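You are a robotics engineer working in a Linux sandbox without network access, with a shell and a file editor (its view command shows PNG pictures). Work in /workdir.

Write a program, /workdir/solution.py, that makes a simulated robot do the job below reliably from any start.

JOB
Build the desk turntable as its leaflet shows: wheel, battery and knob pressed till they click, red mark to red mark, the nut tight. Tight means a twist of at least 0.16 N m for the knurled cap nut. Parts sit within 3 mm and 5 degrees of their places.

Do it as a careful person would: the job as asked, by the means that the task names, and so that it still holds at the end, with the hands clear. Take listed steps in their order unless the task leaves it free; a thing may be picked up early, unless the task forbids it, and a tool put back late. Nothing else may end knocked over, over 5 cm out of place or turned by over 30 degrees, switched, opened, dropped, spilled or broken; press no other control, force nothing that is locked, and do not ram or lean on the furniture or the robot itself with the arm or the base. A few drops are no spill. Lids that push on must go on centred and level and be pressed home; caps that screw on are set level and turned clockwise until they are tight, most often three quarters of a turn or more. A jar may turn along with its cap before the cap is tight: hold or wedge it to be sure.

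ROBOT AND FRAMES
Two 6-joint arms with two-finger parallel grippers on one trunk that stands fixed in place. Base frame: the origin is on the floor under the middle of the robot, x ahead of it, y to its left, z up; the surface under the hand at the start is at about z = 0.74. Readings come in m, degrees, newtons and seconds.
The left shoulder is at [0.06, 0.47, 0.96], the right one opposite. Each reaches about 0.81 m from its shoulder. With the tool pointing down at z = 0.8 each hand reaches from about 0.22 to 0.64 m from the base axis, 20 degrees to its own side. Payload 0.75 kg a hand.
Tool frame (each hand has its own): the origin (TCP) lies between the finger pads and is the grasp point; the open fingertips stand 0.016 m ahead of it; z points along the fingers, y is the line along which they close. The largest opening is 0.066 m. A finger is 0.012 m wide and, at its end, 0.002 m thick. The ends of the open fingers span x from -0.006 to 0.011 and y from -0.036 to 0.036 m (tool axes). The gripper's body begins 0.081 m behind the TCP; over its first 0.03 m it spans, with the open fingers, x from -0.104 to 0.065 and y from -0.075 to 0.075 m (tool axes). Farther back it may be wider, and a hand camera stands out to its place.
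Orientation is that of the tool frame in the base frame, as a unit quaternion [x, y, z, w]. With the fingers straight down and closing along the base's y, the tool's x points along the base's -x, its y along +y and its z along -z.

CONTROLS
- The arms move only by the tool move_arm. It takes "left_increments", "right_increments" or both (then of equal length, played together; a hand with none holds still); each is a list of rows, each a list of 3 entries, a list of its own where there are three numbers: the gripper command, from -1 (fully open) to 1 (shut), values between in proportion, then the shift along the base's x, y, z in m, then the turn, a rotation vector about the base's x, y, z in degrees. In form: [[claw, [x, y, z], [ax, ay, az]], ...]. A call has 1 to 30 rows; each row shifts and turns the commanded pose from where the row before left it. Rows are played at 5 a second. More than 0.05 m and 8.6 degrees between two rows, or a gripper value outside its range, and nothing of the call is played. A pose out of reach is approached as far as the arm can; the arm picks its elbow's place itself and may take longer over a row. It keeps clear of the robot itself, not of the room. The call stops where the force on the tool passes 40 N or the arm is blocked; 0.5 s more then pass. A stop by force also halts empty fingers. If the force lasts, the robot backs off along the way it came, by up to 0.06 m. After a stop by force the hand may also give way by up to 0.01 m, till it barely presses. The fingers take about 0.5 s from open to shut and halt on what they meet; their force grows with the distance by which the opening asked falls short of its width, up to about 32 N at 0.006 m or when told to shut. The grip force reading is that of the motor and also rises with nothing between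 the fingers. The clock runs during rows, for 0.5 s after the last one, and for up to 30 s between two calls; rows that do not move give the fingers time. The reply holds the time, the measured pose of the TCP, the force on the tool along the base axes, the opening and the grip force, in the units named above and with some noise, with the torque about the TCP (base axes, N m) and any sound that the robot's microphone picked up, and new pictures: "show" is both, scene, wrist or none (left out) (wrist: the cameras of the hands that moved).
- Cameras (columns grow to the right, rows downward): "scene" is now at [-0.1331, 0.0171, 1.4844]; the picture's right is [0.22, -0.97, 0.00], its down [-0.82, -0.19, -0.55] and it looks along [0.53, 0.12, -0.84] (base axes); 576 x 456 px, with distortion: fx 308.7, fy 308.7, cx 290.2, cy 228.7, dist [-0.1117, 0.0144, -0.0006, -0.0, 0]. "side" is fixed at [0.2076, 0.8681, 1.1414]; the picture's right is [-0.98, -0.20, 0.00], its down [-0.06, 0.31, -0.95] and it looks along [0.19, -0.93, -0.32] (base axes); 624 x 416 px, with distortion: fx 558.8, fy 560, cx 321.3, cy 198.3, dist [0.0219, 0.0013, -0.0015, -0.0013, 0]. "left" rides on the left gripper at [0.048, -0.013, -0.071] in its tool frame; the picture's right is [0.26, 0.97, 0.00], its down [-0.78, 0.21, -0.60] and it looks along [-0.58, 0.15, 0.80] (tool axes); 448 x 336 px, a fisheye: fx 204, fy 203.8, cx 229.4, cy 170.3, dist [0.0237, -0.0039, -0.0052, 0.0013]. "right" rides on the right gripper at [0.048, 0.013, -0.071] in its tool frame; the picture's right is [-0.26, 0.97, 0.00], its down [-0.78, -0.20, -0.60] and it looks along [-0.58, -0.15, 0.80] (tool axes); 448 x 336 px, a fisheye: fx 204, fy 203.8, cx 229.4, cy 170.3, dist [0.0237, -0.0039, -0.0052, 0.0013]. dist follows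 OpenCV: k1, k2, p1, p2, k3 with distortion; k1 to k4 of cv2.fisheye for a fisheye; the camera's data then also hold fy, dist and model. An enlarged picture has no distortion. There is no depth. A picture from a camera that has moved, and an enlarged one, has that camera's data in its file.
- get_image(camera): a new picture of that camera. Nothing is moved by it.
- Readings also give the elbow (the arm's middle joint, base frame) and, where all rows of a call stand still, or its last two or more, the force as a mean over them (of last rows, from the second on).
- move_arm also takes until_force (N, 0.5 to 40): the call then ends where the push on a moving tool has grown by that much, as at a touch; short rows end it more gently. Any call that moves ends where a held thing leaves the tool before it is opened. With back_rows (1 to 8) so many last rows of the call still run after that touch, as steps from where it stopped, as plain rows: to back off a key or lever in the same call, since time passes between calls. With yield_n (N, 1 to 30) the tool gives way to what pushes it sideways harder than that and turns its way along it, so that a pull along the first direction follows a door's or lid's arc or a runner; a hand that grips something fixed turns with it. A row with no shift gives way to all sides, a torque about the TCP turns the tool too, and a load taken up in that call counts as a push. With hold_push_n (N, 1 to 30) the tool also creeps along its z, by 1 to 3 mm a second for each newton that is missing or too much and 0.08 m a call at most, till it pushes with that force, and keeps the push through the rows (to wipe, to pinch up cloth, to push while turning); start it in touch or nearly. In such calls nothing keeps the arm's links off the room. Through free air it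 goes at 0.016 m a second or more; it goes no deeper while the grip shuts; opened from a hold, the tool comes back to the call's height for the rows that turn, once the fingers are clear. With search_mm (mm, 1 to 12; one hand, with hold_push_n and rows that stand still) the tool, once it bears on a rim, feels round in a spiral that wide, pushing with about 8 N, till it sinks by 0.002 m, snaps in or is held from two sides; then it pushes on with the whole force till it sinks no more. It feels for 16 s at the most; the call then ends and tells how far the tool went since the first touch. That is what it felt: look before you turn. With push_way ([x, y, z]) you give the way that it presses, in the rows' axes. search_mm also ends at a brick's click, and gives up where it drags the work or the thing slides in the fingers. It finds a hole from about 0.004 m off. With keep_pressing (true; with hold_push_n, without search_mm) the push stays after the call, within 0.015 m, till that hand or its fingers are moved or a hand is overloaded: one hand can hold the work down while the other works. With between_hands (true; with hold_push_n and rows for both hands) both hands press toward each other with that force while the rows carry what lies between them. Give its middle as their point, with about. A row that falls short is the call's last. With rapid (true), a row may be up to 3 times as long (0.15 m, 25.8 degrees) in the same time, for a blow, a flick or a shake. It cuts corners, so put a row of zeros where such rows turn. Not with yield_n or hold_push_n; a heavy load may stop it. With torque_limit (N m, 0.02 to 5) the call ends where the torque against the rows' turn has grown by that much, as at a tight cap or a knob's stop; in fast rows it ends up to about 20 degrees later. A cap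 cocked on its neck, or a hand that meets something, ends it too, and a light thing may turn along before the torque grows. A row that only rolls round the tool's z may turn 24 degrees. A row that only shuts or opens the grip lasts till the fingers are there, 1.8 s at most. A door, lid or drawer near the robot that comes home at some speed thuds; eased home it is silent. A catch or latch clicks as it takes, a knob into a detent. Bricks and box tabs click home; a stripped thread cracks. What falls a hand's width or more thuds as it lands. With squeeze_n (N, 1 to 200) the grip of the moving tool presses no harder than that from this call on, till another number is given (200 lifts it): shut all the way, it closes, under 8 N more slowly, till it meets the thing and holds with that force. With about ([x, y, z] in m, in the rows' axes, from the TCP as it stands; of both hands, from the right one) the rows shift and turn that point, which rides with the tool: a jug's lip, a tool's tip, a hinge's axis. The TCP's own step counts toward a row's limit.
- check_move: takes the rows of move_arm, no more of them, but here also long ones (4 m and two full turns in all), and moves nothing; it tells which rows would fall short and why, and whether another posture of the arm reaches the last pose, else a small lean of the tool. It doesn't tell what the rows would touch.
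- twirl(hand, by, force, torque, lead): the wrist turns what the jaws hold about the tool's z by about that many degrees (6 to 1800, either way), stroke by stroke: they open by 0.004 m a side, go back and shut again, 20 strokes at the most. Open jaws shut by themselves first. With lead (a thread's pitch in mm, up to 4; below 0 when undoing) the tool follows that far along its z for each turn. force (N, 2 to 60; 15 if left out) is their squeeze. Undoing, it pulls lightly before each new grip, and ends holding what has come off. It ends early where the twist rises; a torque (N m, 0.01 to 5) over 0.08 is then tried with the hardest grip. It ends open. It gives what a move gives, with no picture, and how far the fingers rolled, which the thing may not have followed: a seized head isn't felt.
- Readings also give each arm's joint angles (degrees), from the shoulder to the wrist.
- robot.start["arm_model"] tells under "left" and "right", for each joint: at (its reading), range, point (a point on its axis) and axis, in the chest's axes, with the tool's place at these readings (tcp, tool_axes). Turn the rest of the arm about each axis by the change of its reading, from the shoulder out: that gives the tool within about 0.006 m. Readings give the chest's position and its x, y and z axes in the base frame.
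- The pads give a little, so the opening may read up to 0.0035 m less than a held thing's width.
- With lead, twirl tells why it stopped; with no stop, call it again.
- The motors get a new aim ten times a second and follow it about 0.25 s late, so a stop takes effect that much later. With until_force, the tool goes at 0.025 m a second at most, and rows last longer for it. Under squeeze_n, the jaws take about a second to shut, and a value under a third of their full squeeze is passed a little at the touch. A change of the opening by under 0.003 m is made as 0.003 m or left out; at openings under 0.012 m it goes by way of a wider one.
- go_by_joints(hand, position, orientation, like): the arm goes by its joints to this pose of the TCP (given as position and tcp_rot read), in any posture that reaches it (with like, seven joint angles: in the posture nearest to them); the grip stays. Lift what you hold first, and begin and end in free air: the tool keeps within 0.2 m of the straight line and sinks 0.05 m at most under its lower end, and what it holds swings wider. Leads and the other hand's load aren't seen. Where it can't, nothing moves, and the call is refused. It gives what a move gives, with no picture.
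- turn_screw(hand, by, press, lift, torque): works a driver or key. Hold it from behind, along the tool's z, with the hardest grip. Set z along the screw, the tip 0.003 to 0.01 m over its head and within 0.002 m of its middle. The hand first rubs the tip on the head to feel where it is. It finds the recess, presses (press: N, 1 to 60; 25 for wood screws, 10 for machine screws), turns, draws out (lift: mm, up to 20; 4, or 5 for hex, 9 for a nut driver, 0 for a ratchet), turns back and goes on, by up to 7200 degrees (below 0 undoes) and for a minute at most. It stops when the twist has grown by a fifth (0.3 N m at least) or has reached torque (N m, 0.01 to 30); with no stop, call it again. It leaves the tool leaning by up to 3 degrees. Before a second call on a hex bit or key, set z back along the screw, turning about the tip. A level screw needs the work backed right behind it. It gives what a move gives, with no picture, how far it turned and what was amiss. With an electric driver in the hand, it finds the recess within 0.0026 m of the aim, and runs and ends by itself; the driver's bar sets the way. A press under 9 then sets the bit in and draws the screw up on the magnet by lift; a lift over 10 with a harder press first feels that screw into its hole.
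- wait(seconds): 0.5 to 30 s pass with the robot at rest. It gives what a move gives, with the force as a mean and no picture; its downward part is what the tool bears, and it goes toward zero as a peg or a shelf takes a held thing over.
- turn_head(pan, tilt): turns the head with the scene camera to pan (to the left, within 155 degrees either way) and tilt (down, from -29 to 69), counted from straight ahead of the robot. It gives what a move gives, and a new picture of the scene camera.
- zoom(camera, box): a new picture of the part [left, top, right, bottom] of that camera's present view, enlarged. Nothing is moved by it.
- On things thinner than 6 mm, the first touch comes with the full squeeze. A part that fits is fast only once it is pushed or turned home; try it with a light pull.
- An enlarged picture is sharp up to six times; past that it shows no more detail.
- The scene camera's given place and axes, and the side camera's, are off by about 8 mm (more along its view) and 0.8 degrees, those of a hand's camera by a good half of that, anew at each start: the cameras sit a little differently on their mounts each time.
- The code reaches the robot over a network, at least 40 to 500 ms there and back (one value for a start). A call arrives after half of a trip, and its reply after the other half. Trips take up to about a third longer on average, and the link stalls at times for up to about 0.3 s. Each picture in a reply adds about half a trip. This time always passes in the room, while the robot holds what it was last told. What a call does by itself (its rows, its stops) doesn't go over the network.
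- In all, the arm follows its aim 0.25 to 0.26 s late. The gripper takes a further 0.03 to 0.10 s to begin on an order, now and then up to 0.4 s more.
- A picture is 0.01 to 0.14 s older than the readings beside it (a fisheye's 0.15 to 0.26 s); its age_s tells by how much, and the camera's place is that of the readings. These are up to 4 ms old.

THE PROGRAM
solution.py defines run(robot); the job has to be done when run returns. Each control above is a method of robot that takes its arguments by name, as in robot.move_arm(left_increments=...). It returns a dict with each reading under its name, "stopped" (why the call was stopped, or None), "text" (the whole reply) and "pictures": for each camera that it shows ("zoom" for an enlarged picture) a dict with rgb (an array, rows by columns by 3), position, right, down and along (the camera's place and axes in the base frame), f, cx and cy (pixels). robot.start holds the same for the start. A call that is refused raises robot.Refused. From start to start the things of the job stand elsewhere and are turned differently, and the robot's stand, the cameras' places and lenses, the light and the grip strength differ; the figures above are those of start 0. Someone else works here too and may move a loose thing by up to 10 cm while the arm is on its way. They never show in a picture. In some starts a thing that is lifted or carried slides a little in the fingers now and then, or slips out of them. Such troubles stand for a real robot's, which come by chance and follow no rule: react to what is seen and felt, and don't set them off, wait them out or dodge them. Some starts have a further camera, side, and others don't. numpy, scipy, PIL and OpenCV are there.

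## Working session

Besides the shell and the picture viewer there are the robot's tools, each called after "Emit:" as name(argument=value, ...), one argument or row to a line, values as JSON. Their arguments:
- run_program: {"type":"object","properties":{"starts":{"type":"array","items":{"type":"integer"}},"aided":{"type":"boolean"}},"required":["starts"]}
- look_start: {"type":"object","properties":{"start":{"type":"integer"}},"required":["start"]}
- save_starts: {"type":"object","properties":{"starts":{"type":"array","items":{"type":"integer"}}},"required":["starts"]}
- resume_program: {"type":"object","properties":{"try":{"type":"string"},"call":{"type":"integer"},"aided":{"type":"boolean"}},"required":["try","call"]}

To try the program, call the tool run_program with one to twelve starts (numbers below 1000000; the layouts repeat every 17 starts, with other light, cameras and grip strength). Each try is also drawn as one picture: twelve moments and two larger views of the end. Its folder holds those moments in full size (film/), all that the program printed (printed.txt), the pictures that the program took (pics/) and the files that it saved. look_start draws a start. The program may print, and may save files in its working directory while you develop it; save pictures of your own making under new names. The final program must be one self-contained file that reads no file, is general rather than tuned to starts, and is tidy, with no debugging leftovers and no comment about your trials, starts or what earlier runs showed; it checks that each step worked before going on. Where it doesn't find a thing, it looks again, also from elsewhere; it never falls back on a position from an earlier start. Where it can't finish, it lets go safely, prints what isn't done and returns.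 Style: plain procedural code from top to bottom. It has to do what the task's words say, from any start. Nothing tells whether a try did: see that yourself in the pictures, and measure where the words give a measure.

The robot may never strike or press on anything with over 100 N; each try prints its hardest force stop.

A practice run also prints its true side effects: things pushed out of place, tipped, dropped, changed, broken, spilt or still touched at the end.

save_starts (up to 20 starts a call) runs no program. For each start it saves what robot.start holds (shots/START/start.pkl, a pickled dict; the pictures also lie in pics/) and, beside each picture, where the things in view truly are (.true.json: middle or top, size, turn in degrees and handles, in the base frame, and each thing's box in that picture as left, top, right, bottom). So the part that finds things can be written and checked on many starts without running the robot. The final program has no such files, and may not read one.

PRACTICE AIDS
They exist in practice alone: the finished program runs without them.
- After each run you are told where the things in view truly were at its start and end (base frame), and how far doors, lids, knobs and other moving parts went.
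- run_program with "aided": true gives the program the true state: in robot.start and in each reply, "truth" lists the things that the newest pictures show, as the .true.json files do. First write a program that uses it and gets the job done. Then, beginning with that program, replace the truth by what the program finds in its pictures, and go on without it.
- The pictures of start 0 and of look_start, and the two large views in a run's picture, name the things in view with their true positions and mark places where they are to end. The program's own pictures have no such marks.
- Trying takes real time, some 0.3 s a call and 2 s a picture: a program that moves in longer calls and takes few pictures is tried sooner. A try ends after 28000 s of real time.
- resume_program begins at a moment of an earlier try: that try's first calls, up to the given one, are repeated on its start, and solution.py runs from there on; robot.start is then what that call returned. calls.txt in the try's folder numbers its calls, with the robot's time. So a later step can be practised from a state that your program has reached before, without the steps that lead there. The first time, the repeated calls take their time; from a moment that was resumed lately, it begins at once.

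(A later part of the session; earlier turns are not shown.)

```bash
cd /workdir && cat src/1_*.py src/2_*.py src/3_*.py
```

```text
"""Builds the desk turntable.

Every part is found by fitting its outline to the pictures. The base is pulled into easy reach,
and the parts are fitted in the leaflet's order, each one checked before the next.
Lengths are in mm, angles in degrees, forces in N; a pose is a 4 x 4 matrix.
"""
import cv2
import numpy as np
from numpy.linalg import inv, norm
from scipy.optimize import least_squares
from scipy.spatial import ConvexHull
from scipy.spatial.transform import Rotation

TABLE = 740.0
SIDE = {'left': 1, 'right': -1}
OTHER = {'left': 'right', 'right': 'left'}
UP = np.array([0.0, 0.0, 1.0])

ARMS = {}    # for each hand: its readings, its command, its calibration and what it holds
THINGS = {}  # the pose of each thing that lies on the table
WORLD = {}   # the work area, the head camera's data, and the part that went into each finished step


# ---------------------------------------------------------------- geometry

def unit(v):
    return v / (norm(v, axis=-1, keepdims=True) + 1e-12)


def shift(p):
    T = np.eye(4)
    T[:3, 3] = p
    return T


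def turn(axis, angle):
    """A turn about axis 0, 1 or 2."""
    T = np.eye(4)
    i, j = (axis + 1) % 3, (axis + 2) % 3
    T[i, i] = T[j, j] = np.cos(np.radians(angle))
    T[j, i] = np.sin(np.radians(angle))
    T[i, j] = -T[j, i]
    return T


def pose(R, p):
    T = shift(p)
    T[:3, :3] = R
    return T


def apply(T, points):
    return np.asarray(points, float) @ T[:3, :3].T + T[:3, 3]


def raised(T, height):
    return shift(UP * height) @ T


def twisted(T, step, about):
    """T shifted by step[:3] and turned by step[3:] about a point."""
    R = Rotation.from_rotvec(step[3:], degrees=True).as_matrix()
    return pose(R, about + step[:3] - R @ about) @ T


def offset(T, start, about=None):
    """The step by which twisted() takes start to T."""
    about = start[:3, 3] if about is None else about
    D = T @ inv(start)
    return np.r_[apply(D, about) - about, Rotation.from_matrix(D[:3, :3]).as_rotvec(degrees=True)]


def angle_between(a, b):
    return np.degrees(np.arccos(np.clip(unit(a) @ unit(b), -1, 1)))


def heading(v):
    return np.degrees(np.arctan2(v[1], v[0]))


def on_table(x, y, yaw=0):
    return shift([x, y, TABLE]) @ turn(2, yaw)


# ---------------------------------------------------------------- shapes
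# A shape has edges (two ends and the normals of the two faces) and convex solids.

def circle(r, z, x=0, y=0, n=32):
    a = np.arange(n) * 2 * np.pi / n
    r = r / np.cos(np.pi / n) ** 0.67
    return np.c_[x + r * np.cos(a), y + r * np.sin(a), np.full(n, z)]


def rectangle(width, length, z, x=0, y=0, r=0, n=6):
    corners = [(1, 1), (-1, 1), (-1, -1), (1, -1)]
    return np.array([[x + sx * (width / 2 - r) + r * np.cos(a), y + sy * (length / 2 - r) + r * np.sin(a), z]
                     for k, (sx, sy) in enumerate(corners)
                     for a in (k + np.linspace(0, 1, n if r else 1)) * np.pi / 2])


def solid(points):
    """The convex hull of the points, without edges."""
    points = np.array(points, float)
    planes = np.unique(ConvexHull(points).equations.round(4), axis=0)
    middle = (points.min(0) + points.max(0)) / 2
    body = planes[:, :3], -planes[:, 3], middle, norm(points - middle, axis=1).max()
    return {'edges': np.zeros((0, 4, 3)), 'solids': [body]}


def loft(*rings):
    """The convex body through rings of equally many points."""
    v = np.array(rings, float)
    w = np.roll(v, -1, 1)
    side = unit(np.cross(w[1:] - v[:-1], v[1:] - w[:-1]))
    cap = np.tile(UP, (1, v.shape[1], 1))
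    face = np.concatenate([-cap, side, cap])
    edges = np.concatenate([np.stack([v, w, face[:-1], face[1:]], 2).reshape(-1, 4, 3),
                            np.stack([v[:-1], v[1:], side, np.roll(side, 1, 1)], 2).reshape(-1, 4, 3)])
    return {'edges': edges, 'solids': solid(v.reshape(-1, 3))['solids']}


def lathe(*profile, x=0, y=0, n=32):
    return loft(*[circle(r, z, x, y, n) for r, z in profile])


def block(width, length, bottom, top, x=0, y=0, r=0):
    return loft(rectangle(width, length, bottom, x, y, r), rectangle(width, length, top, x, y, r))


def mark(ring, normal=UP, closed=True):
    """A line drawn on a face."""
    v = np.array(ring, float)
    n = np.tile(unit(np.array(normal, float)), (len(v), 1))
    edges = np.stack([v, np.roll(v, -1, 0), n, 0 * n], 1)
    return {'edges': edges if closed else edges[:-1], 'solids': []}


def moved(shape, T):
    R = T[:3, :3]
    edges = shape['edges'] @ R.T
    edges[:, :2] += T[:3, 3]
    return {'edges': edges,
            'solids': [(n @ R.T, d + n @ R.T @ T[:3, 3], apply(T, c), r) for n, d, c, r in shape['solids']]}


def join(*shapes):
    return {'edges': np.concatenate([np.zeros((0, 4, 3))] + [s['edges'] for s in shapes]),
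            'solids': [body for s in shapes for body in s['solids']]}


def inside(points, solids, grow):
    """Which of the points lie in one of the solids, grown by a margin."""
    result = np.zeros(len(points), bool)
    for normals, distances, _, _ in solids:
        result |= (points @ normals.T < distances + grow).all(1)
    return result


def hidden(points, eye, solids, grow):
    """Which of the points have one of the solids, grown by a margin, between them and the eye."""
    result = np.zeros(len(points), bool)
    if not solids or not len(points):
        return result
    ray = eye - points
    way = unit(ray)
    to_solid = np.array([body[2] for body in solids])[:, None] - points
    along = np.maximum((to_solid * way).sum(2), 0)
    reach = np.array([body[3] for body in solids])[:, None] + 1.5 * max(grow, 0)
    near = (to_solid ** 2).sum(2) - along ** 2 < reach ** 2
    for i in np.nonzero(near.any(1))[0]:
        normals, distances = solids[i][:2]
        k = np.nonzero(near[i] & ~result)[0]
        rate = ray[k] @ normals.T
        t = (distances + grow - points[k] @ normals.T) / np.where(np.abs(rate) < 1e-9, 1e-9, rate)
        enters = np.where(rate <= -1e-9, t, 0).max(1, initial=0)
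        result[k] = enters < np.where(rate > -1e-9, t, 1).min(1, initial=1)
    return result


# ---------------------------------------------------------------- the kit
# Each part's own frame has z up as it is fitted and its origin under its middle;
# a roller's has z along the axle and its origin in the middle.

SPINDLE = np.array([-45.0, 0.0, 0.0])
FORKS = [shift(SPINDLE) @ turn(2, a) @ shift([50, 0, 0]) for a in (180, 60, -60)]


def fork_shape(floor):
    pieces = []
    for x in (-9.3, 9.3):
        pieces.append(block(5, 15.7, floor, floor + 11.7, x))
        pieces += [loft(rectangle(5, 5.5, floor + 11.7, x, side * 5.1), rectangle(5, 2.9, floor + 21, x, side * 6.6))
                   for side in (-1, 1)]
    return join(*pieces)


def pin_shape(x, y, top):
    return lathe((2.9, 14), (2.9, top - 0.8), (2.1, top), x=x, y=y, n=16)


SHAPES = {
    'base': join(
        block(250, 150, 0, 14, r=12.2),
        lathe((5, 14), (5, 70.3), (4.3, 71), x=-45, n=20), lathe((4, 71), (4, 79.8), (2.8, 81), x=-45, n=20),
        mark(rectangle(28.6, 28.6, 14.01, 40.3)), mark(rectangle(22.6, 50.5, 14.01, 100, 25)),
        mark(rectangle(22, 6.3, 14.1, 100, 56.6)),
        pin_shape(50, 33, 28), pin_shape(50, -33, 28), pin_shape(100, -48, 26),
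        *[moved(fork_shape(14), T) for T in FORKS]),
    'holder': join(
        block(60, 180, 0, 12, r=6),
        *[moved(fork_shape(11), shift([0, y, 0]) @ turn(2, 90)) for y in (-60, 0, 60)]),
    'roller': join(
        lathe((10.5, -6), (12, -4.5), (12, 4.5), (10.5, 6)), lathe((3, -12.7), (3, 12.7), n=16)),
    'motor': join(
        loft(rectangle(26, 26, 0, r=2), rectangle(28, 28, 1, r=3), rectangle(28, 28, 6.5, r=3)),
        block(27.9, 27.9, 6.5, 23.5, r=3),
        loft(rectangle(28, 28, 23.5, r=3), rectangle(28, 28, 29.4, r=3), rectangle(26.8, 26.8, 30, r=2.4)),
        lathe((2.45, 30), (2.45, 39.4), (1.85, 40), n=16)),
    'bearing': join(
        lathe((13, 0), (13, 26.5), (12.5, 27)), mark(circle(6.2, 27.01)), mark(circle(6.2, -0.01), -UP)),
    'wheel': join(
        lathe((13.5, 0), (15, 1.5), (15, 12.5), (13.5, 14)), mark(circle(9, 14.01))),
    'platter': join(
        lathe((70, 0), (70, 8), n=48), lathe((18, 8), (18, 30)), mark(circle(5.4, 30.01))),
    'nut': lathe((14, 0), (14, 14.5), (12.5, 16)),
    'guard': join(
        block(36, 82, 41.5, 44, r=8), block(12, 40, 44, 56, r=3.2), block(3, 64, 0, 41.5, x=16.3),
        lathe((8, 0), (8, 41.5), y=33, n=20), lathe((8, 0), (8, 41.5), y=-33, n=20)),
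    'knob': lathe((11, 0), (11, 18.5), (9.5, 20)),
    'battery': join(
        loft(rectangle(20, 48, 0, r=0.3, n=2), rectangle(22, 50, 1, r=1, n=2),
             rectangle(22, 50, 29, r=1, n=2), rectangle(20, 48, 30, r=0.3, n=2)),
        mark(rectangle(19, 8.2, 30.05, y=19))),
}

MIDDLES = {kind: (shape['edges'][:, 0].min(0) + shape['edges'][:, 0].max(0)) / 2 for kind, shape in SHAPES.items()}
SIZES = {kind: norm(shape['edges'][:, 0] - MIDDLES[kind], axis=1).max() for kind, shape in SHAPES.items()}

NAMES = ['base', 'platter', 'holder', 'guard', 'battery', 'wheel', 'knob', 'bearing', 'motor',
         'roller 1', 'roller 2', 'roller 3', 'nut']

# Colour against the mat (logarithms of red / green, blue / green and brightness), and its spread.
TONES = {
    'base': ((0.09, -0.02, -0.3), (0.04, 0.04, 0.25)),
    'holder': ((0.09, -0.02, -0.3), (0.04, 0.04, 0.25)),
    'platter': ((0.12, -0.04, -1.25), (0.15, 0.15, 0.45)),
    'guard': ((0.3, -1.35, -0.45), (0.15, 0.45, 0.45)),
    'battery': ((-0.55, 0.5, -0.5), (0.35, 0.2, 0.5)),
    'wheel': ((1.0, -0.6, -0.6), (0.4, 0.45, 0.5)),
    'knob': ((-0.6, -0.53, -0.55), (0.25, 0.15, 0.5)),
    'bearing': ((0.25, -1.4, -0.75), (0.12, 0.5, 0.45)),
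    'motor': ((0.05, 0.0, -1.4), (0.2, 0.2, 0.5)),
    'roller': ((0.13, -0.14, 0.15), (0.05, 0.05, 0.25)),
    'nut': ((0.095, -0.05, -0.02), (0.035, 0.04, 0.3)),
}

# The ways a thing may lie, the usual ones first, and the turn after which it looks the same again (0: round).
UPRIGHT, ON_SIDE, UPSIDE_DOWN = np.eye(4), turn(1, 90), turn(1, 180)
RESTS = {
    'base': [(UPRIGHT, 360)],
    'holder': [(UPRIGHT, 180)],
    'platter': [(UPRIGHT, 0)],
    'guard': [(UPRIGHT, 360)],
    'battery': [(ON_SIDE, 180), (UPRIGHT, 180), (turn(0, 90), 180)],
    'wheel': [(UPRIGHT, 0), (UPSIDE_DOWN, 0), (ON_SIDE, 360)],
    'knob': [(UPRIGHT, 0), (UPSIDE_DOWN, 0), (ON_SIDE, 360)],
    'bearing': [(UPRIGHT, 0), (ON_SIDE, 180)],
    'motor': [(UPRIGHT, 90), (ON_SIDE, 360)],
    'roller': [(ON_SIDE, 180), (turn(1, 43), 360), (UPRIGHT, 0)],
    'nut': [(UPRIGHT, 0), (UPSIDE_DOWN, 0), (ON_SIDE, 360)],
}

# The leaflet's steps: the part and its seat in the base's frame.
STEPS = [('roller', T @ shift([0, 0, 29.5]) @ turn(1, 90)) for T in FORKS] + [
    ('motor', shift([40.3, 0, 7.5])),
    ('bearing', shift(SPINDLE + 14.3 * UP)),
    ('wheel', shift([40.3, 0, 38.5])),
    ('platter', shift(SPINDLE + 41.3 * UP)),
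    ('nut', shift(SPINDLE + 71.5 * UP)),
    ('guard', shift([50, 0, 14])),
    ('knob', shift([100, -48, 14])),
    ('battery', shift([100, 25, 8])),
]

# One finger in the tool's frame, the hand being shut: its outline in the hand's camera, and its body.
FINGER = join(
    mark([[-16.66, 3.91, -25], [-2.5, 0.07, 16], [7.76, 0.15, 17.4], [14.3, 16.3, -16.5]], (0.6, 0, -0.8), closed=False),
    solid([[-2.5, 0, 16], [7.8, 0, 17.4], [7.8, 1, 17.4], [-2.5, 1, 16],
           [-20, 5, -35], [22, 5, -35], [-14, 25, -35], [18, 25, -35]]),
    solid([[-20, 5, -33], [21, 5, -29], [-14, 25, -33], [19, 24, -27], [26, 5, -36], [26, 24, -35], [28, 5, -45],
           [28, 26, -45], [-24, 6, -45], [-24, 26, -45], [22, 7, -81], [22, 26, -81], [-20, 7, -81], [-20, 26, -81]]))


def fingers_shape(opening):
    return join(*[moved(FINGER, pose(np.diag([1, side, 1]), [0, side * opening / 2, 0])) for side in (1, -1)])


# ---------------------------------------------------------------- arms
# Joints: waist, shoulder, elbow, forearm roll, wrist pitch, tool roll.

UPPER_ARM, ELBOW_BEND = np.hypot(60, 300), heading([300, 60])
FOREARM, HAND = 300.0, 199.7
WIDEST = 66.0
CRUISE = 165.0                                       # the height over the table at which the hands travel
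STIFFNESS = np.array([43, 265, 227, 78, 37, 10.4])   # N m / rad
PARKED = np.array([-5.0, -20, 115, 0, 85, 0])
FLANGE = shift([0.6, 0, 0])                          # the fingers' frame in that of the readings


def shoulder(hand):
    return np.array([60.0, 470.0 * SIDE[hand], 960.0])


def chain(hand, q):
    """The tool's pose, and the place and the axis of each joint."""
    s = -SIDE[hand]
    waist = shift(shoulder(hand)) @ turn(2, s * q[0])
    elbow = waist @ turn(1, q[1]) @ shift([60, 0, 300]) @ turn(1, q[2] - 90)
    wrist = elbow @ shift([FOREARM, 0, 0]) @ turn(0, s * q[3])
    tool = wrist @ turn(1, q[4]) @ turn(0, s * q[5]) @ shift([HAND, 0, 0]) @ turn(1, 90)
    places = np.array([T[:3, 3] for T in (waist, waist, elbow, wrist, wrist, wrist)])
    axes = np.array([s * UP, waist[:3, 1], waist[:3, 1], s * wrist[:3, 0], wrist[:3, 1], s * tool[:3, 2]])
    return tool, places, axes


def forward(hand, q):
    return chain(hand, q)[0]


def inverse(hand, T, longest=UPPER_ARM + FOREARM - 0.01):
    """The joint angles that give a tool pose, or a stack of poses; out of reach, those of the stretched arm."""
    s = -SIDE[hand]
    x, y, z = (T[..., :3, 3] - HAND * T[..., :3, 2] - shoulder(hand)).T
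    span = np.clip(np.sqrt(x * x + y * y + z * z), 50, longest)
    lean = np.arccos((UPPER_ARM ** 2 + span ** 2 - FOREARM ** 2) / (2 * UPPER_ARM * span))
    bend = np.arccos((span ** 2 - UPPER_ARM ** 2 - FOREARM ** 2) / (2 * UPPER_ARM * FOREARM))
    waist, upper = np.arctan2(y, x), np.arctan2(np.hypot(x, y), z) - lean
    forearm = Rotation.from_euler('ZY', np.stack([waist, upper + bend - np.pi / 2], -1))
    W = (forearm.inv().as_matrix() @ T[..., :3, :3]).T
    q = [s * waist, upper, bend, s * np.arctan2(W[2, 1], -W[2, 2]), np.arccos(np.clip(W[2, 0], -1, 1)),
         s * np.arctan2(W[1, 0], -W[0, 0])]
    return np.degrees(q).T + [0, -ELBOW_BEND, ELBOW_BEND, 0, 0, 0]


def joints_for(hand, T):
    """The joint readings at which the fingers truly have the pose T."""
    return inverse(hand, T @ inv(FLANGE), 600) - ARMS[hand]['zero']


def reading_error(hand):
    """What takes the pose that is read to the true one, in the arm's present posture."""
    arm = ARMS[hand]
    return forward(hand, arm['joints'] + arm['zero']) @ inv(forward(hand, arm['joints']))


def tool_pose(hand):
    return reading_error(hand) @ ARMS[hand]['read'] @ FLANGE


def height_over(hand, target):
    return tool_pose(hand)[2, 3] - target[2, 3]


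def note(reply):
    """Takes over the readings of a reply, and counts the clicks heard."""
    WORLD['clicks'] += any(sound in str(reply.get('heard')) for sound in ('snap', 'click'))
    for hand, arm in ARMS.items():
        R = Rotation.from_quat(reply[hand + '_tcp_rot']).as_matrix()
        arm['read'] = pose(R, 1000 * np.array(reply[hand + '_position']))
        arm['joints'] = inverse(hand, arm['read'])
        arm['opening'] = 1000 * reply[hand + '_gripper_width']
    return reply


def command_for(hand, q, way, push=(0, 0, 0)):
    """The pose to ask for so that the joints, moving the given way, come to rest at q and push with a force."""
    tool, places, axes = chain(hand, q)
    reach = norm((places[3] - places[0])[:2]) / 1000
    sag = np.array([0.1, 0.05 - 2.95 * reach, -0.12, 0, -0.2, 0.14])
    friction = np.array([0.11, 0.38 + 1.5 * reach, 0.43, 0.15, 0.25, 0.15])
    torque = np.cross(axes, tool[:3, 3] - places) @ push / 1000
    return forward(hand, q + sag + friction * way + np.degrees(torque / STIFFNESS) + ARMS[hand]['trim'])


def halted(hand):
    """After a stop the robot holds the hand where it is, by a command that lies above it by about the arm's sag."""
    arm = ARMS[hand]
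    sag = offset(command_for(hand, arm['joints'], 0), arm['read'])
    arm['command'] = twisted(arm['read'], sag * 12 / max(norm(sag[:3]), 12), arm['read'][:3, 3])


def play(robot, hand, commands, still=2):
    """Sends the hand through the commanded poses. Tells whether it was not stopped on the way."""
    arm = ARMS[hand]
    rows = []
    for command in commands:
        step = offset(command, arm['command'])
        count = int(max(norm(step[:3]) / 48, norm(step[3:]) / 8.4)) + 1
        rows += [[arm['claw'], (step[:3] / count / 1000).tolist(), (step[3:] / count).tolist()]] * count
        arm['command'] = command
    rows += [[arm['claw'], [0, 0, 0], [0, 0, 0]]] * still
    for first in range(0, len(rows), 30):
        if note(robot.move_arm(**{hand + '_increments': rows[first:first + 30]}))['stopped']:
            halted(hand)
            return False
    return True


def line(hand, start, end, pace):
    """The joint readings along a straight line, pace mm apart."""
    step = offset(end, start)
    count = int(max(norm(step[:3]) / pace, norm(step[3:]) / 6)) + 1
    return [joints_for(hand, twisted(start, step * k / count, start[:3, 3])) for k in range(1, count + 1)]


def follow(robot, hand, path, push=(0, 0, 0), still=2):
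    """Moves the joints along a path, first taking up their friction."""
    path = np.array([ARMS[hand]['joints'], *path])
    ahead = np.arange(len(path))
    ways = np.clip((path[np.minimum(ahead + 2, len(path) - 1)] - path[np.maximum(ahead - 2, 0)]) / 0.15, -1, 1)
    return play(robot, hand, [command_for(hand, q, way, push) for q, way in zip(path, ways)], still)


def glide(robot, hand, target, pace=12, push=(0, 0, 0), still=2):
    return follow(robot, hand, line(hand, tool_pose(hand), target, pace), push, still)


def settle(robot, hand, target, within=0.7, tries=4):
    """Brings the fingers to the target through free air, learning what the arm lacks of its command.
    Tells whether they got near it unhindered."""
    arm = ARMS[hand]
    for _ in range(tries):
        error = offset(tool_pose(hand), target)
        if norm(error[:2]) < within and abs(error[2]) < 1.5 * within and norm(error[3:]) < 1.5:
            break
        unhindered = glide(robot, hand, target)
        arm['trim'] = np.clip(arm['trim'] + 0.5 * (joints_for(hand, target) - arm['joints']), -2, 2)
        if not unhindered or height_over(hand, target) > 12:
            return False
    return norm((tool_pose(hand) - target)[:2, 3]) < within + 5


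def aloft(T):
    return raised(T, max(TABLE + CRUISE - T[2, 3], 0))


def travel(robot, hand, target):
    """Goes straight up, over everything on the table, and straight down to the target."""
    here = tool_pose(hand)
    start, end = joints_for(hand, aloft(here)), joints_for(hand, aloft(target))
    count = int(np.max(np.abs(end - start) / [4, 5, 6, 7, 7, 7])) + 2
    over = [joints_for(hand, aloft(forward(hand, q + ARMS[hand]['zero']) @ FLANGE)) for q in np.linspace(start, end, count)]
    return follow(robot, hand, line(hand, here, aloft(here), 30) + over + line(hand, aloft(target), target, 25), still=3)


def claw_for(opening):
    return 1 - 2 * min(opening, WIDEST) / WIDEST


def set_jaws(robot, hand, opening, rows=3):
    ARMS[hand]['claw'] = claw_for(opening)
    return play(robot, hand, [], rows)


def roll(robot, hand, angle, pace, **limits):
    """Rolls the tool clockwise about its own axis, and rests. Returns the reply."""
    arm = ARMS[hand]
    count = int(abs(angle) / pace) + 1
    rows = [[arm['claw'], [0, 0, 0], (arm['command'][:3, 2] * angle / count).tolist()]] * count
    rows += [[arm['claw'], [0, 0, 0], [0, 0, 0]]] * 2
    reply = note(robot.move_arm(**{hand + '_increments': rows}, **limits))
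    arm['command'] = arm['command'] @ turn(2, angle)
    if reply['stopped']:
        halted(hand)
    return reply


def jump(robot, hand, q):
    """Goes by the joints, high in free air; afterwards the command is known exactly."""
    T = forward(hand, q)
    try:
        note(robot.go_by_joints(hand=hand, position=(T[:3, 3] / 1000).tolist(), like=np.insert(q, 2, 0).tolist(),
                                orientation=Rotation.from_matrix(T[:3, :3]).as_quat().tolist()))
        ARMS[hand].update(command=T, trim=np.zeros(6))
    except robot.Refused:
        travel(robot, hand, T)


def park(robot, hand):
    """Takes the hand out of the head camera's way."""
    if np.abs(ARMS[hand]['joints'] - PARKED).max() > 5 and glide(robot, hand, aloft(tool_pose(hand)), pace=25, still=0):
        jump(robot, hand, PARKED)
```

```bash
cd /workdir && cat src/4_*.py src/5_*.py
```

```text
# ---------------------------------------------------------------- pictures

RIM = 60   # pixels round the edge maps


def camera_pose(picture):
    u, _, v = np.linalg.svd(np.c_[picture['right'], picture['down'], picture['along']])
    return pose(u @ v, 1000 * np.array(picture['position']))


def zoom(robot, camera, box):
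    """An enlarged picture, with the camera's corrected pose and what of the robot hides things in it."""
    picture = robot.zoom(camera=camera, box=[int(edge) for edge in box])['pictures']['zoom']
    view = {'image': cv2.GaussianBlur(picture['rgb'].astype('f4'), (0, 0), 0.8), 'f': picture['f'],
            'centre': np.array([picture['cx'], picture['cy']]) - 0.5, 'given': camera_pose(picture),
            'source': camera, 'blinds': []}
    if camera == 'scene':
        view['camera'] = view['given'] @ WORLD['head fix']
    else:
        arm = ARMS[camera]
        view['camera'] = reading_error(camera) @ view['given'] @ arm['eye fix']
        view['tool'] = view['camera'] @ inv(arm['eye'])
        view['blinds'] = moved(fingers_shape(arm['opening']), view['tool'])['solids']
    return view


def look(robot, camera, point, radius):
    """An enlarged picture of what lies within radius of the point."""
    if camera == 'scene':
        lens, place = WORLD['lens'], camera_pose(WORLD['lens']) @ WORLD['head fix']
    else:
        lens, place = ARMS[camera]['lens'], tool_pose(camera) @ ARMS[camera]['eye']
    p = apply(inv(place), point)
    rim = np.clip((p[:2] + radius * np.array([[-1, 0], [0, -1], [1, 0], [0, 1]])) / max(p[2], 20), -1.3, 1.3)
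    r = norm(rim, axis=1, keepdims=True) + 1e-9
    rim *= np.arctan(r) / r if lens['model'] == 'fisheye' else 1 + lens['dist'][0] * r ** 2 + lens['dist'][1] * r ** 4
    edges = (rim * lens['f'] + [lens['cx'], lens['cy']])[[0, 1, 2, 3], [0, 1, 0, 1]]
    height, width = lens['rgb'].shape[:2]
    return zoom(robot, camera, np.clip(edges, [0, 0, 40, 40], [width - 40, height - 40, width, height]))


def project(view, points):
    p = (points - view['camera'][:3, 3]) @ view['camera'][:3, :3]
    return view['f'] * p[..., :2] / np.maximum(p[..., 2:], 1e-3) + view['centre']


def in_picture(view, pixels, margin=3):
    height, width = view['image'].shape[:2]
    return ((pixels > margin) & (pixels < [width - 1 - margin, height - 1 - margin])).all(-1)


def sample(view, pixels):
    pixels = pixels.astype('f4')
    return cv2.remap(view['image'], pixels[..., 0], pixels[..., 1], cv2.INTER_LINEAR, borderMode=cv2.BORDER_REPLICATE)


def outline(shape, X, view, blinds=(), spacing=4):
    """Points along the edges that show of the shape at pose X: in its own frame, as pixels, and their normals."""
    eye = apply(inv(X), view['camera'][:3, 3])
    a, b, n1, n2 = shape['edges'].transpose(1, 0, 2)
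    sight = eye - (a + b) / 2
    way = unit(sight)
    face1, face2 = (n1 * way).sum(1), (n2 * way).sum(1)
    crease = (face1 > 0) & ((n1 * n2).sum(1) < 0.9)
    shows = np.where(n2.any(1), ((face1 > 0) != (face2 > 0)) | crease, face1 > 0.12)
    length = shows * norm(np.cross(b - a, way), axis=1) * view['f'] / norm(sight, axis=1) / spacing
    ends = np.cumsum(length)
    at = np.arange(0.5, ends[-1])
    k = np.searchsorted(ends, at)
    own = b[k] - ((ends[k] - at) / length[k])[:, None] * (b[k] - a[k])
    points = apply(X, own)
    pixels = project(view, points)
    seen = in_picture(view, pixels)
    seen[seen] = ~hidden(own[seen], eye, shape['solids'], -0.12)
    seen[seen] = ~hidden(points[seen], view['camera'][:3, 3], view['blinds'] + list(blinds), 0.5)
    along = unit(project(view, points + 0.1 * unit(b[k] - a[k]) @ X[:3, :3].T) - pixels)[seen]
    return own[seen], pixels[seen], np.c_[-along[:, 1], along[:, 0]]


def edges_across(view, pixels, normals, reach):
    """The four strongest edges along each normal: how far off they are, and how strong."""
    steps = np.arange(-reach - 2, reach + 3)
    line = pixels[:, None] + steps[:, None] * normals[:, None]
    along = np.c_[normals[:, 1], -normals[:, 0]][:, None]
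    profile = sum(sample(view, line + t * along) for t in (-3, -1.5, 0, 1.5, 3)) / 5
    slope = norm(profile[:, 2:] - profile[:, :-2], axis=2) / 3.5
    before, here, after = slope[:, :-2], slope[:, 1:-1], slope[:, 2:]
    strength = np.where((here > before) & (here >= after) & (here > 1.6), here, 0)
    place = steps[2:-2] + 0.5 * (before - after) / np.minimum(before - 2 * here + after, -1e-6)
    best = np.argsort(-strength, 1)[:, :4]
    strength = np.take_along_axis(strength, best, 1)
    return np.where(strength > 0.12 * strength[:, :1], np.take_along_axis(place, best, 1), 1e3), strength


def fit(shape, X, views, freedom, blinds=(), reaches=(8, 4, 3), expected=None, spacing=4):
    """Moves the shape from pose X onto the edges in the views. It keeps near the expected pose, by freedom
    (mm and degrees on each axis). Returns the pose and the share of its outline that lies on edges."""
    expected = X if expected is None else expected
    middle = shape['edges'][:, 0].mean(0)
    stiffness = np.diag(1 / np.array(freedom, float) ** 2)
    for reach in reaches:
        found = [(view, *outline(view.get('shape', shape), X, view, blinds, spacing)) for view in views]
        found = [(view, own, pixels, normals, *edges_across(view, pixels, normals, reach))
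                 for view, own, pixels, normals in found if len(own) > 5]
        if not found:
            return X, 0.0
        for scale in np.geomspace(reach / 2, max(0.6, reach / 6), 5):
            about = apply(X, middle)
            A, b, misses = stiffness.copy(), -stiffness @ offset(X, expected, apply(expected, middle)), []
            for view, own, pixels, normals, place, strength in found:
                points, camera = apply(X, own), view['camera']
                miss = place - ((project(view, points) - pixels) * normals).sum(1)[:, None]
                weight = np.minimum(strength / 6, 1) / (1 + (miss / scale) ** 2) ** 2
                best = np.arange(len(own)), weight.argmax(1)
                p = (points - camera[:3, 3]) @ camera[:3, :3]
                slope = np.c_[normals, -(normals * p[:, :2]).sum(1) / p[:, 2]] * view['f'] / p[:, 2:] @ camera[:3, :3].T
                J = np.c_[slope, np.radians(np.cross(points - about, slope))]
                A += J.T @ (J * weight[best][:, None])
                b += J.T @ (weight[best] * miss[best])
                misses.append(miss[best])
            X = twisted(X, np.linalg.solve(A, b), about)
    return X, float(np.exp(-np.concatenate(misses) ** 2 / 2).mean())


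def best_of(trials):
    """Of poses that come each with a score, the one with the highest."""
    return max(trials, key=lambda trial: trial[1])


def edge_maps(view, shrink):
    """How clearly an edge runs in each of twelve directions at each pixel of the shrunken picture."""
    if shrink not in view:
        image = cv2.resize(view['image'], None, fx=1 / shrink, fy=1 / shrink, interpolation=cv2.INTER_AREA)
        gx, gy = cv2.Sobel(image, cv2.CV_32F, 1, 0) / 8, cv2.Sobel(image, cv2.CV_32F, 0, 1) / 8
        xx, xy, yy = (gx * gx).mean(2), (gx * gy).mean(2), (gy * gy).mean(2)
        direction, strength = np.arctan2(2 * xy, xx - yy), np.sqrt(xx + yy)
        maps = [cv2.GaussianBlur(strength / (strength + 4) * np.maximum(np.cos(direction - k * np.pi / 6), 0) ** 2,
                                 (0, 0), 0.9) for k in range(12)]
        view[shrink] = np.array([np.pad(m - 0.7 * cv2.blur(m, (9, 9)), RIM) for m in maps])
    return view[shrink]


def slide(shape, X, view, radius, blinds=(), shrink=2, level=True):
    """Slides the outline over the picture, up to radius mm. Returns the best match and the pose there,
    which keeps its height if level is set and its distance if not."""
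    own, pixels, normals = outline(shape, X, view, blinds, 2 * shrink)
    if len(own) < 8:
        return 0.0, X
    camera, middle = view['camera'], apply(X, own.mean(0))
    pixel = shrink * apply(inv(camera), middle)[2] / view['f']
    span = min(int(radius / pixel) + 1, RIM - 1)
    maps = edge_maps(view, shrink)
    directions = np.round(np.arctan2(normals[:, 1], normals[:, 0]) * 12 / np.pi).astype(int) % 12
    score = np.zeros((2 * span + 1, 2 * span + 1), 'f4')
    for k, (x, y) in zip(directions, np.round((pixels + 0.5) / shrink - 0.5).astype(int) + RIM - span):
        score += maps[k, y:y + 2 * span + 1, x:x + 2 * span + 1]
    _, best, _, where = cv2.minMaxLoc(score)
    step = camera[:3, :2] @ (np.array(where) - span) * pixel
    if level:
        ray = middle + step - camera[:3, 3]
        step -= ray * step[2] / ray[2]
    return best / len(own), shift(step) @ X


# ---------------------------------------------------------------- finding things

CELL = 2.0
PALE = ('roller', 'nut')
GAZES = [(0, 50), (6, 46), (-6, 54)]
GROUND = np.dstack(np.meshgrid(np.arange(140, 800, CELL), np.arange(-520, 520, CELL), [TABLE], indexing='ij'))


def overview(robot):
    """The whole work place in one view, made of two enlarged pictures."""
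    view, other = [look(robot, 'scene', [400, y, TABLE], 245) for y in (215, -215)]
    height, width = view['image'].shape[:2]
    scale = view['f'] / other['f']
    corner = view['centre'] - scale * other['centre']
    image = cv2.warpAffine(other['image'], np.c_[scale * np.eye(2), corner], (int(corner[0] + scale * width), height),
                           flags=cv2.INTER_CUBIC, borderMode=cv2.BORDER_REPLICATE)
    seam = np.s_[:, width - 8:width - 3]
    gain = float(np.median((view['image'][seam] + 1) / (image[seam] + 1)))
    image *= max(gain, 1)
    image[:, :width - 3] = view['image'][:, :width - 3] / min(gain, 1)
    view['image'] = image
    view['mat'] = mat_colour(view, GROUND[60:240, 130:390])
    return view


def log_colours(rgb):
    logs = np.log(np.maximum(rgb, 0) + 8)
    return np.stack([logs[..., 0] - logs[..., 1], logs[..., 2] - logs[..., 1], logs.mean(-1)], -1)


def mat_colour(view, points):
    """The usual colour at these points of the table; its hue is taken from pixels that are not overexposed."""
    points = points.reshape(-1, 3)[::7]
    points = points[in_picture(view, project(view, points))]
    points = points[~hidden(points, view['camera'][:3, 3], view['blinds'], 5)]
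    if len(points) < 10:
        return np.zeros(3)
    rgb = sample(view, project(view, points)[None])[0]
    colours = log_colours(rgb)
    off = norm(colours[:, :2] - np.median(colours[:, :2], 0), axis=1)
    usual = off <= max(0.06, np.percentile(off, 20))
    unclipped = usual & (rgb.max(1) <= max(246, np.percentile(rgb[usual].max(1), 10)))
    return np.r_[np.median(colours[unclipped, :2], 0), np.median(colours[usual, 2])]


def tones(view, rgb):
    """Colours of the view against that of its mat, and whether all channels, or any, are overexposed."""
    if 'mat' not in view:
        view['mat'] = mat_colour(view, GROUND[WORLD['bare'] > 0])
    return np.concatenate([log_colours(rgb) - view['mat'], np.stack([rgb.min(-1), rgb.max(-1)], -1) > 240], -1)


def likeness(kind, colours):
    tone, spread = TONES[kind]
    match = np.exp(-(((colours[..., :3] - tone) / spread) ** 2).sum(-1) / 2)
    return np.maximum(match, colours[..., 3] * (kind in PALE)).astype('f4')


def is_mat(colours):
    glare = np.clip(colours[..., 2], 0, 0.06) + 0.04 * colours[..., 4]
    return (np.abs(colours[..., 0]) < 0.05) & (np.abs(colours[..., 1] + glare) < 0.05 + glare) & (colours[..., 2] > -0.6)


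def silhouette(shape, X, view):
    """The pixels that the shape covers in the view."""
    mask = np.zeros(view['image'].shape[:2], 'u1')
    cv2.fillConvexPoly(mask, cv2.convexHull(project(view, apply(X, shape['edges'][:, 0])).round().astype('i4')), 1)
    return mask


def chart_table(view):
    """Maps the bare mat, the work area that it spans up to the line of tape, and the leaflet that stands at its back."""
    pixels = project(view, GROUND)
    colours = tones(view, sample(view, pixels))
    bare = cv2.morphologyEx((is_mat(colours) & in_picture(view, pixels)).astype('u1'), cv2.MORPH_OPEN, np.ones((3, 3)))
    tape = cv2.HoughLines((1 - bare) & np.roll(bare, 9, 1) & np.roll(bare, -9, 1), 1, np.radians(0.5), 80)
    for distance, slant in [] if tape is None else tape[0]:
        rows, columns = np.indices(bare.shape)
        bare[np.abs(columns * np.cos(slant) + rows * np.sin(slant) - distance) < 2] = 0
    labels = cv2.connectedComponents(bare, connectivity=4)[1]
    middle = labels[60:240, 180:340]
    cells = np.argwhere(labels == np.bincount(middle[middle > 0]).argmax())
    area = cv2.fillConvexPoly(np.zeros_like(bare), cv2.convexHull(cells[:, ::-1].astype('i4')), 1)
    paper = (likeness('roller', colours) > 0.1) & (GROUND[..., 0] > 560) & (cv2.dilate(area, np.ones((121, 1))) > 0)
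    paper = cv2.morphologyEx(paper.astype('u1'), cv2.MORPH_OPEN, np.ones((1, 5)))
    paper = cv2.morphologyEx(paper, cv2.MORPH_CLOSE, np.ones((1, 5)))
    count, labels, stats, _ = cv2.connectedComponentsWithStats(paper)
    cells = np.argwhere(np.isin(labels, [k for k in range(1, count) if stats[k, cv2.CC_STAT_WIDTH] * CELL > 120]))
    WORLD.update(leaflet=[], area=area, around=cv2.dilate(area, np.ones((1, 101))))
    if len(cells):
        hull = cv2.convexHull(cells[:, ::-1].astype('i4'))[:, 0]
        foot = GROUND[hull[:, 1], hull[:, 0]]
        WORLD['leaflet'] = solid(np.r_[foot, foot + [120, 0, 250]])['solids']
        for scope in ('area', 'around'):
            cv2.fillConvexPoly(WORLD[scope], hull, 0)
    WORLD['bare'] = bare & area


def kind_of(name):
    return name.split()[0]


def middle_of(kind, X):
    return apply(X, MIDDLES[kind])


def corners(kind, X):
    return apply(X, SHAPES[kind]['edges'][:, 0])


def resting(kind, rest, yaw, x, y, floor=TABLE):
    """The pose of a thing that lies in that way with its middle over x, y."""
    R = turn(2, yaw) @ rest @ shift(-MIDDLES[kind])
    return shift([x, y, floor - corners(kind, R)[:, 2].min()]) @ R


def floor_under(point):
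    """The height of the table, the base's plate or the holder's at this point."""
    for kind, half, height in (('base', (125, 75), 14), ('holder', (30, 90), 12)):
        if kind in THINGS and (np.abs(apply(inv(THINGS[kind]), point)[:2]) < half).all():
            return TABLE + height
    return TABLE


def fitted_shapes():
    return [moved(SHAPES[STEPS[step][0]], THINGS['base'] @ STEPS[step][1]) for step in WORLD['done'] if 'base' in THINGS]


def shape_of(kind):
    """A thing's shape; the base's has the parts that are fitted to it."""
    if kind != 'base':
        return SHAPES[kind]
    return join(SHAPES['base'], *[moved(SHAPES[STEPS[step][0]], STEPS[step][1]) for step in WORLD['done']])


def recognise(kind, view, point, radius, blinds=(), freedom=(6, 6, 1, 1, 1, 10)):
    """The resting pose of the thing that best fits the view within radius of the point, and how well it fits."""
    shape, eye = shape_of(kind), view['camera'][:3, 3]
    span = SIZES[kind] * view['f'] / norm(point - eye)
    shrink = int(np.clip(span / 12, 1, 5))
    trials = []
    for rank, (rest, period) in enumerate(RESTS[kind]):
        if rest is UPSIDE_DOWN and view['source'] == 'scene':
            continue
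        found = []
        for yaw in np.arange(0, period or 1, 5 if SIZES[kind] > 60 else 15):
            floors = {TABLE} if SIZES[kind] > 90 else {TABLE, floor_under(point + unit(eye - point) * 10), floor_under(point)}
            for floor in floors:
                height = middle_of(kind, resting(kind, rest, yaw, 0, 0, floor))[2]
                x, y, _ = point + (eye - point) * (height - point[2]) / (eye - point)[2]
                found.append(slide(shape, resting(kind, rest, yaw, x, y, floor), view, radius, blinds, shrink))
        for _, X in sorted(found, key=lambda trial: -trial[0])[:4]:
            X, quality = fit(shape, X, [view], freedom, blinds, (3 * shrink + 2, 2 * shrink + 1, 3), spacing=min(shrink + 1, 4))
            trials.append((quality - 0.03 * rank, X))
    quality, X = max(trials, key=lambda trial: trial[0])
    return X, quality


def colour_match(kind, X, view):
    """How well the thing's colour fills its place in the view and ends there, from 0 to 1."""
    inside = silhouette(SHAPES[kind], X, view)
    if not inside.any():
        return 0.0
    reach = 2 * int(np.sqrt(inside.sum()) / 12) + 5
    ring = cv2.dilate(inside, np.ones((reach, reach))) - cv2.dilate(inside, np.ones((3, 3)))
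    within, around = [(likeness(kind, tones(view, view['image'][mask > 0])) > 0.15).mean() for mask in (inside, ring)]
    return min(within / (0.2 if kind in ('motor', 'base') else 0.55), 1) * (1 - around)


def candidates(kind, view, scope, plates):
    """The places in the scope that have most of the thing's colour, other things left out but for the plates named."""
    taken = [moved(SHAPES[kind_of(name)], X) for name, X in THINGS.items() if name not in plates]
    free = np.ones(view['image'].shape[:2], 'u1')
    for shape in taken + fitted_shapes():
        free &= 1 - silhouette(shape, np.eye(4), view)
    height = np.clip(MIDDLES[kind][2], 12, 14 if SIZES[kind] > 60 else 35)
    pixels = project(view, GROUND + height * UP)
    free = cv2.remap(cv2.erode(free, np.ones((5, 5))), *pixels.astype('f4').transpose(2, 0, 1), cv2.INTER_NEAREST)
    score = likeness(kind, tones(view, sample(view, pixels))) * free * in_picture(view, pixels) * scope
    score = cv2.GaussianBlur(score, (0, 0), SIZES[kind] / CELL / 3)
    peaks = np.argwhere((score >= cv2.dilate(score, np.ones((9, 9)))) & (score > 0.04))
    peaks = peaks[np.argsort(-score[tuple(peaks.T)])[:2 if SIZES[kind] > 40 else 6]]
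    return [GROUND[i, j] + height * UP for i, j in peaks]


def read_label(X, view, expected):
    """Turns the battery's pose so that its red mark is where the view shows it, or else out of sight and as expected."""
    spots = np.array([[[x, y, 30] for x in (-5, 0, 5) for y in (17, 19, 21)]])
    trials = []
    for flip in (np.eye(4), turn(2, 180), turn(1, 180), turn(0, 180)):
        Y = X @ shift(MIDDLES['battery']) @ flip @ shift(-MIDDLES['battery'])
        points = apply(Y, spots)
        facing = unit(view['camera'][:3, 3] - points[0, 4]) @ Y[:3, 2]
        rgb = sample(view, project(view, points))[0]
        red = np.mean(rgb[:, 0] > 1.15 * rgb[:, 1:].max(1) + 5)
        agreement = 0.01 * (2 * Y[:3, 2] @ expected[:3, 2] + Y[:3, 1] @ expected[:3, 1])
        trials.append((Y, 1 + red if red > 0.3 and facing > 0 else agreement - max(facing - 0.35, 0)))
    return best_of(trials)[0]


def read_skirt(X, view):
    """Turns the guard's pose round if the view shows its colour where the skirt would then be, rather than now."""
    eye, votes = view['camera'][:3, 3], []
    poses = X, X @ turn(2, 180)
    for Y, other in (poses, poses[::-1]):
        points = apply(Y, [[16.3, y, z] for y in range(-31, 32, 2) for z in range(1, 41, 2)])
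        telling = (in_picture(view, project(view, points)) & ~hidden(points, eye, view['blinds'] + obstacles('guard'), 1)
                   & ~hidden(points + 100 * unit(points - eye), eye, moved(SHAPES['guard'], other)['solids'], 1))
        yellow = tones(view, sample(view, project(view, points)[None]))[0, telling, 1] < -0.5
        votes.append(np.sum(2 * yellow - 1))
    return poses[int(votes[1] > votes[0])]


def cell_of(points):
    """The row and the column of GROUND under each point."""
    cells = np.round((points[..., :2] - GROUND[0, 0, :2]) / CELL).astype(int)
    return tuple(np.moveaxis(np.clip(cells, 0, np.array(GROUND.shape[:2]) - 1), -1, 0))


def plausible(kind, X):
    """Whether the thing could lie there without being in the room of another."""
    others = obstacles()
    middles = np.array([body[2] for body in others]).reshape(-1, 3)
    return (not inside(middles, moved(SHAPES[kind], X)['solids'], -4).any()
            and inside(corners(kind, X), others, -4).mean() < 0.1)


def search(robot, name, view, scope):
    """Looks for a thing on the mat and on the plates, and closely at the likeliest places.
    A place where a hand has looked for it in vain comes last."""
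    kind = kind_of(name)
    trials = []
    for point in np.unique(candidates(kind, view, scope, ()) + candidates(kind, view, scope, ('base', 'holder')), axis=0):
        X, quality = recognise(kind, view, point, 0.6 * SIZES[kind])
        score = quality * colour_match(kind, X, view)
        if score > 0.2 and scope[cell_of(middle_of(kind, X))] and plausible(kind, X):
            trials.append((score - sum(norm(X[:3, 3] - place) < 15 for place in WORLD['in vain'].get(kind, [])), X))
    for _, X in sorted(trials, key=lambda trial: -trial[0]):
        middle = middle_of(kind, X)
        close = look(robot, view['source'], middle, max(SIZES[kind], 100))
        X, quality = recognise(kind, close, middle, 8, obstacles())
        rivals = [recognise(other, close, middle, 8, obstacles())[1] for other in PALE if kind in PALE and other != kind]
        if quality * colour_match(kind, X, close) > 0.35 and plausible(kind, X) and quality > max(rivals, default=0):
            THINGS[name] = read_label(X, close, X) if kind == 'battery' else read_skirt(X, close) if kind == 'guard' else X
            return


def obstacles(but=None):
    """The solids of all things but the one named, the fitted parts among them."""
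    lying = [moved(SHAPES[kind_of(name)], X) for name, X in THINGS.items() if name != but]
    return join(*lying, *fitted_shapes())['solids']


def still_there(name, view):
    kind, X = kind_of(name), THINGS[name]
    Y, quality = fit(shape_of(kind), X, [view], (4, 4, 0.5, 0.5, 0.5, 3), obstacles(but=name), (5, 3), spacing=3)
    moved_by = norm(corners(kind, Y) - corners(kind, X), axis=1).max()
    return quality > 0.55 and moved_by < 5 and colour_match(kind, Y, view) > 0.4


def missing():
    """The things that are neither known to lie somewhere, nor in a hand, nor fitted."""
    known = [*THINGS, *WORLD['done'].values(), *[arm['part'] for arm in ARMS.values()]]
    return [name for name in NAMES if name not in known]


def survey(robot):
    """Parks the arms and brings the places of the things up to date.
    A thing that shows nowhere may be hidden, so it keeps its place until a hand has looked there."""
    for hand in SIDE:
        park(robot, hand)
    view = overview(robot)
    chart_table(view)
    doubtful = {name: THINGS[name] for name in THINGS if not still_there(name, view)}
    for name in doubtful:
        del THINGS[name]
    for name in missing():
        search(robot, name, view, cv2.erode(WORLD['area'] | np.roll(WORLD['area'], -15, 1), np.ones((5, 5))))
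        if name in doubtful and name not in THINGS and plausible(kind_of(name), doubtful[name]):
            THINGS[name] = doubtful[name]


def shift_gaze(robot):
    """Turns the head to its next way of looking at the table."""
    pan, tilt = GAZES[WORLD['gazes'] % len(GAZES)]
    WORLD['gazes'] += 1
    WORLD['lens'] = robot.turn_head(pan=pan, tilt=tilt)['pictures']['scene']


def pointing(azimuth, tilt=0):
    """The tool pointing down, leaning out by tilt toward the azimuth, its camera looking that way."""
    return turn(2, azimuth) @ turn(1, 180 - tilt)


def lean(hand, point):
    """The tilt with which the hand easily reaches the point."""
    return np.clip((norm((point - shoulder(hand))[:2]) - 510) / 3, 0, 40)


def viewpoint(hand, point, swing, tilt, distance):
    """The tool pose whose camera looks at the point from that far."""
    T = pointing(heading(point - shoulder(hand)) + swing, tilt)
    return shift(point - apply(T @ ARMS[hand]['eye'], [0, 0, distance])) @ T


def look_around(robot, kinds):
    """Passes the hands' cameras over the table, and beyond the work area, until things of these kinds are found."""
    for hand, side in SIDE.items():
        for x, y in ((340, 230), (340, 20), (560, 20), (560, 230)):
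            if any(kind_of(name) in kinds for name in missing()):
                point = np.array([x, side * y, TABLE])
                travel(robot, hand, viewpoint(hand, point, 0, lean(hand, point) / 3, 300))
                view = look(robot, hand, point, 190)
                for name in missing():
                    search(robot, name, view, WORLD['around'])
        park(robot, hand)
```

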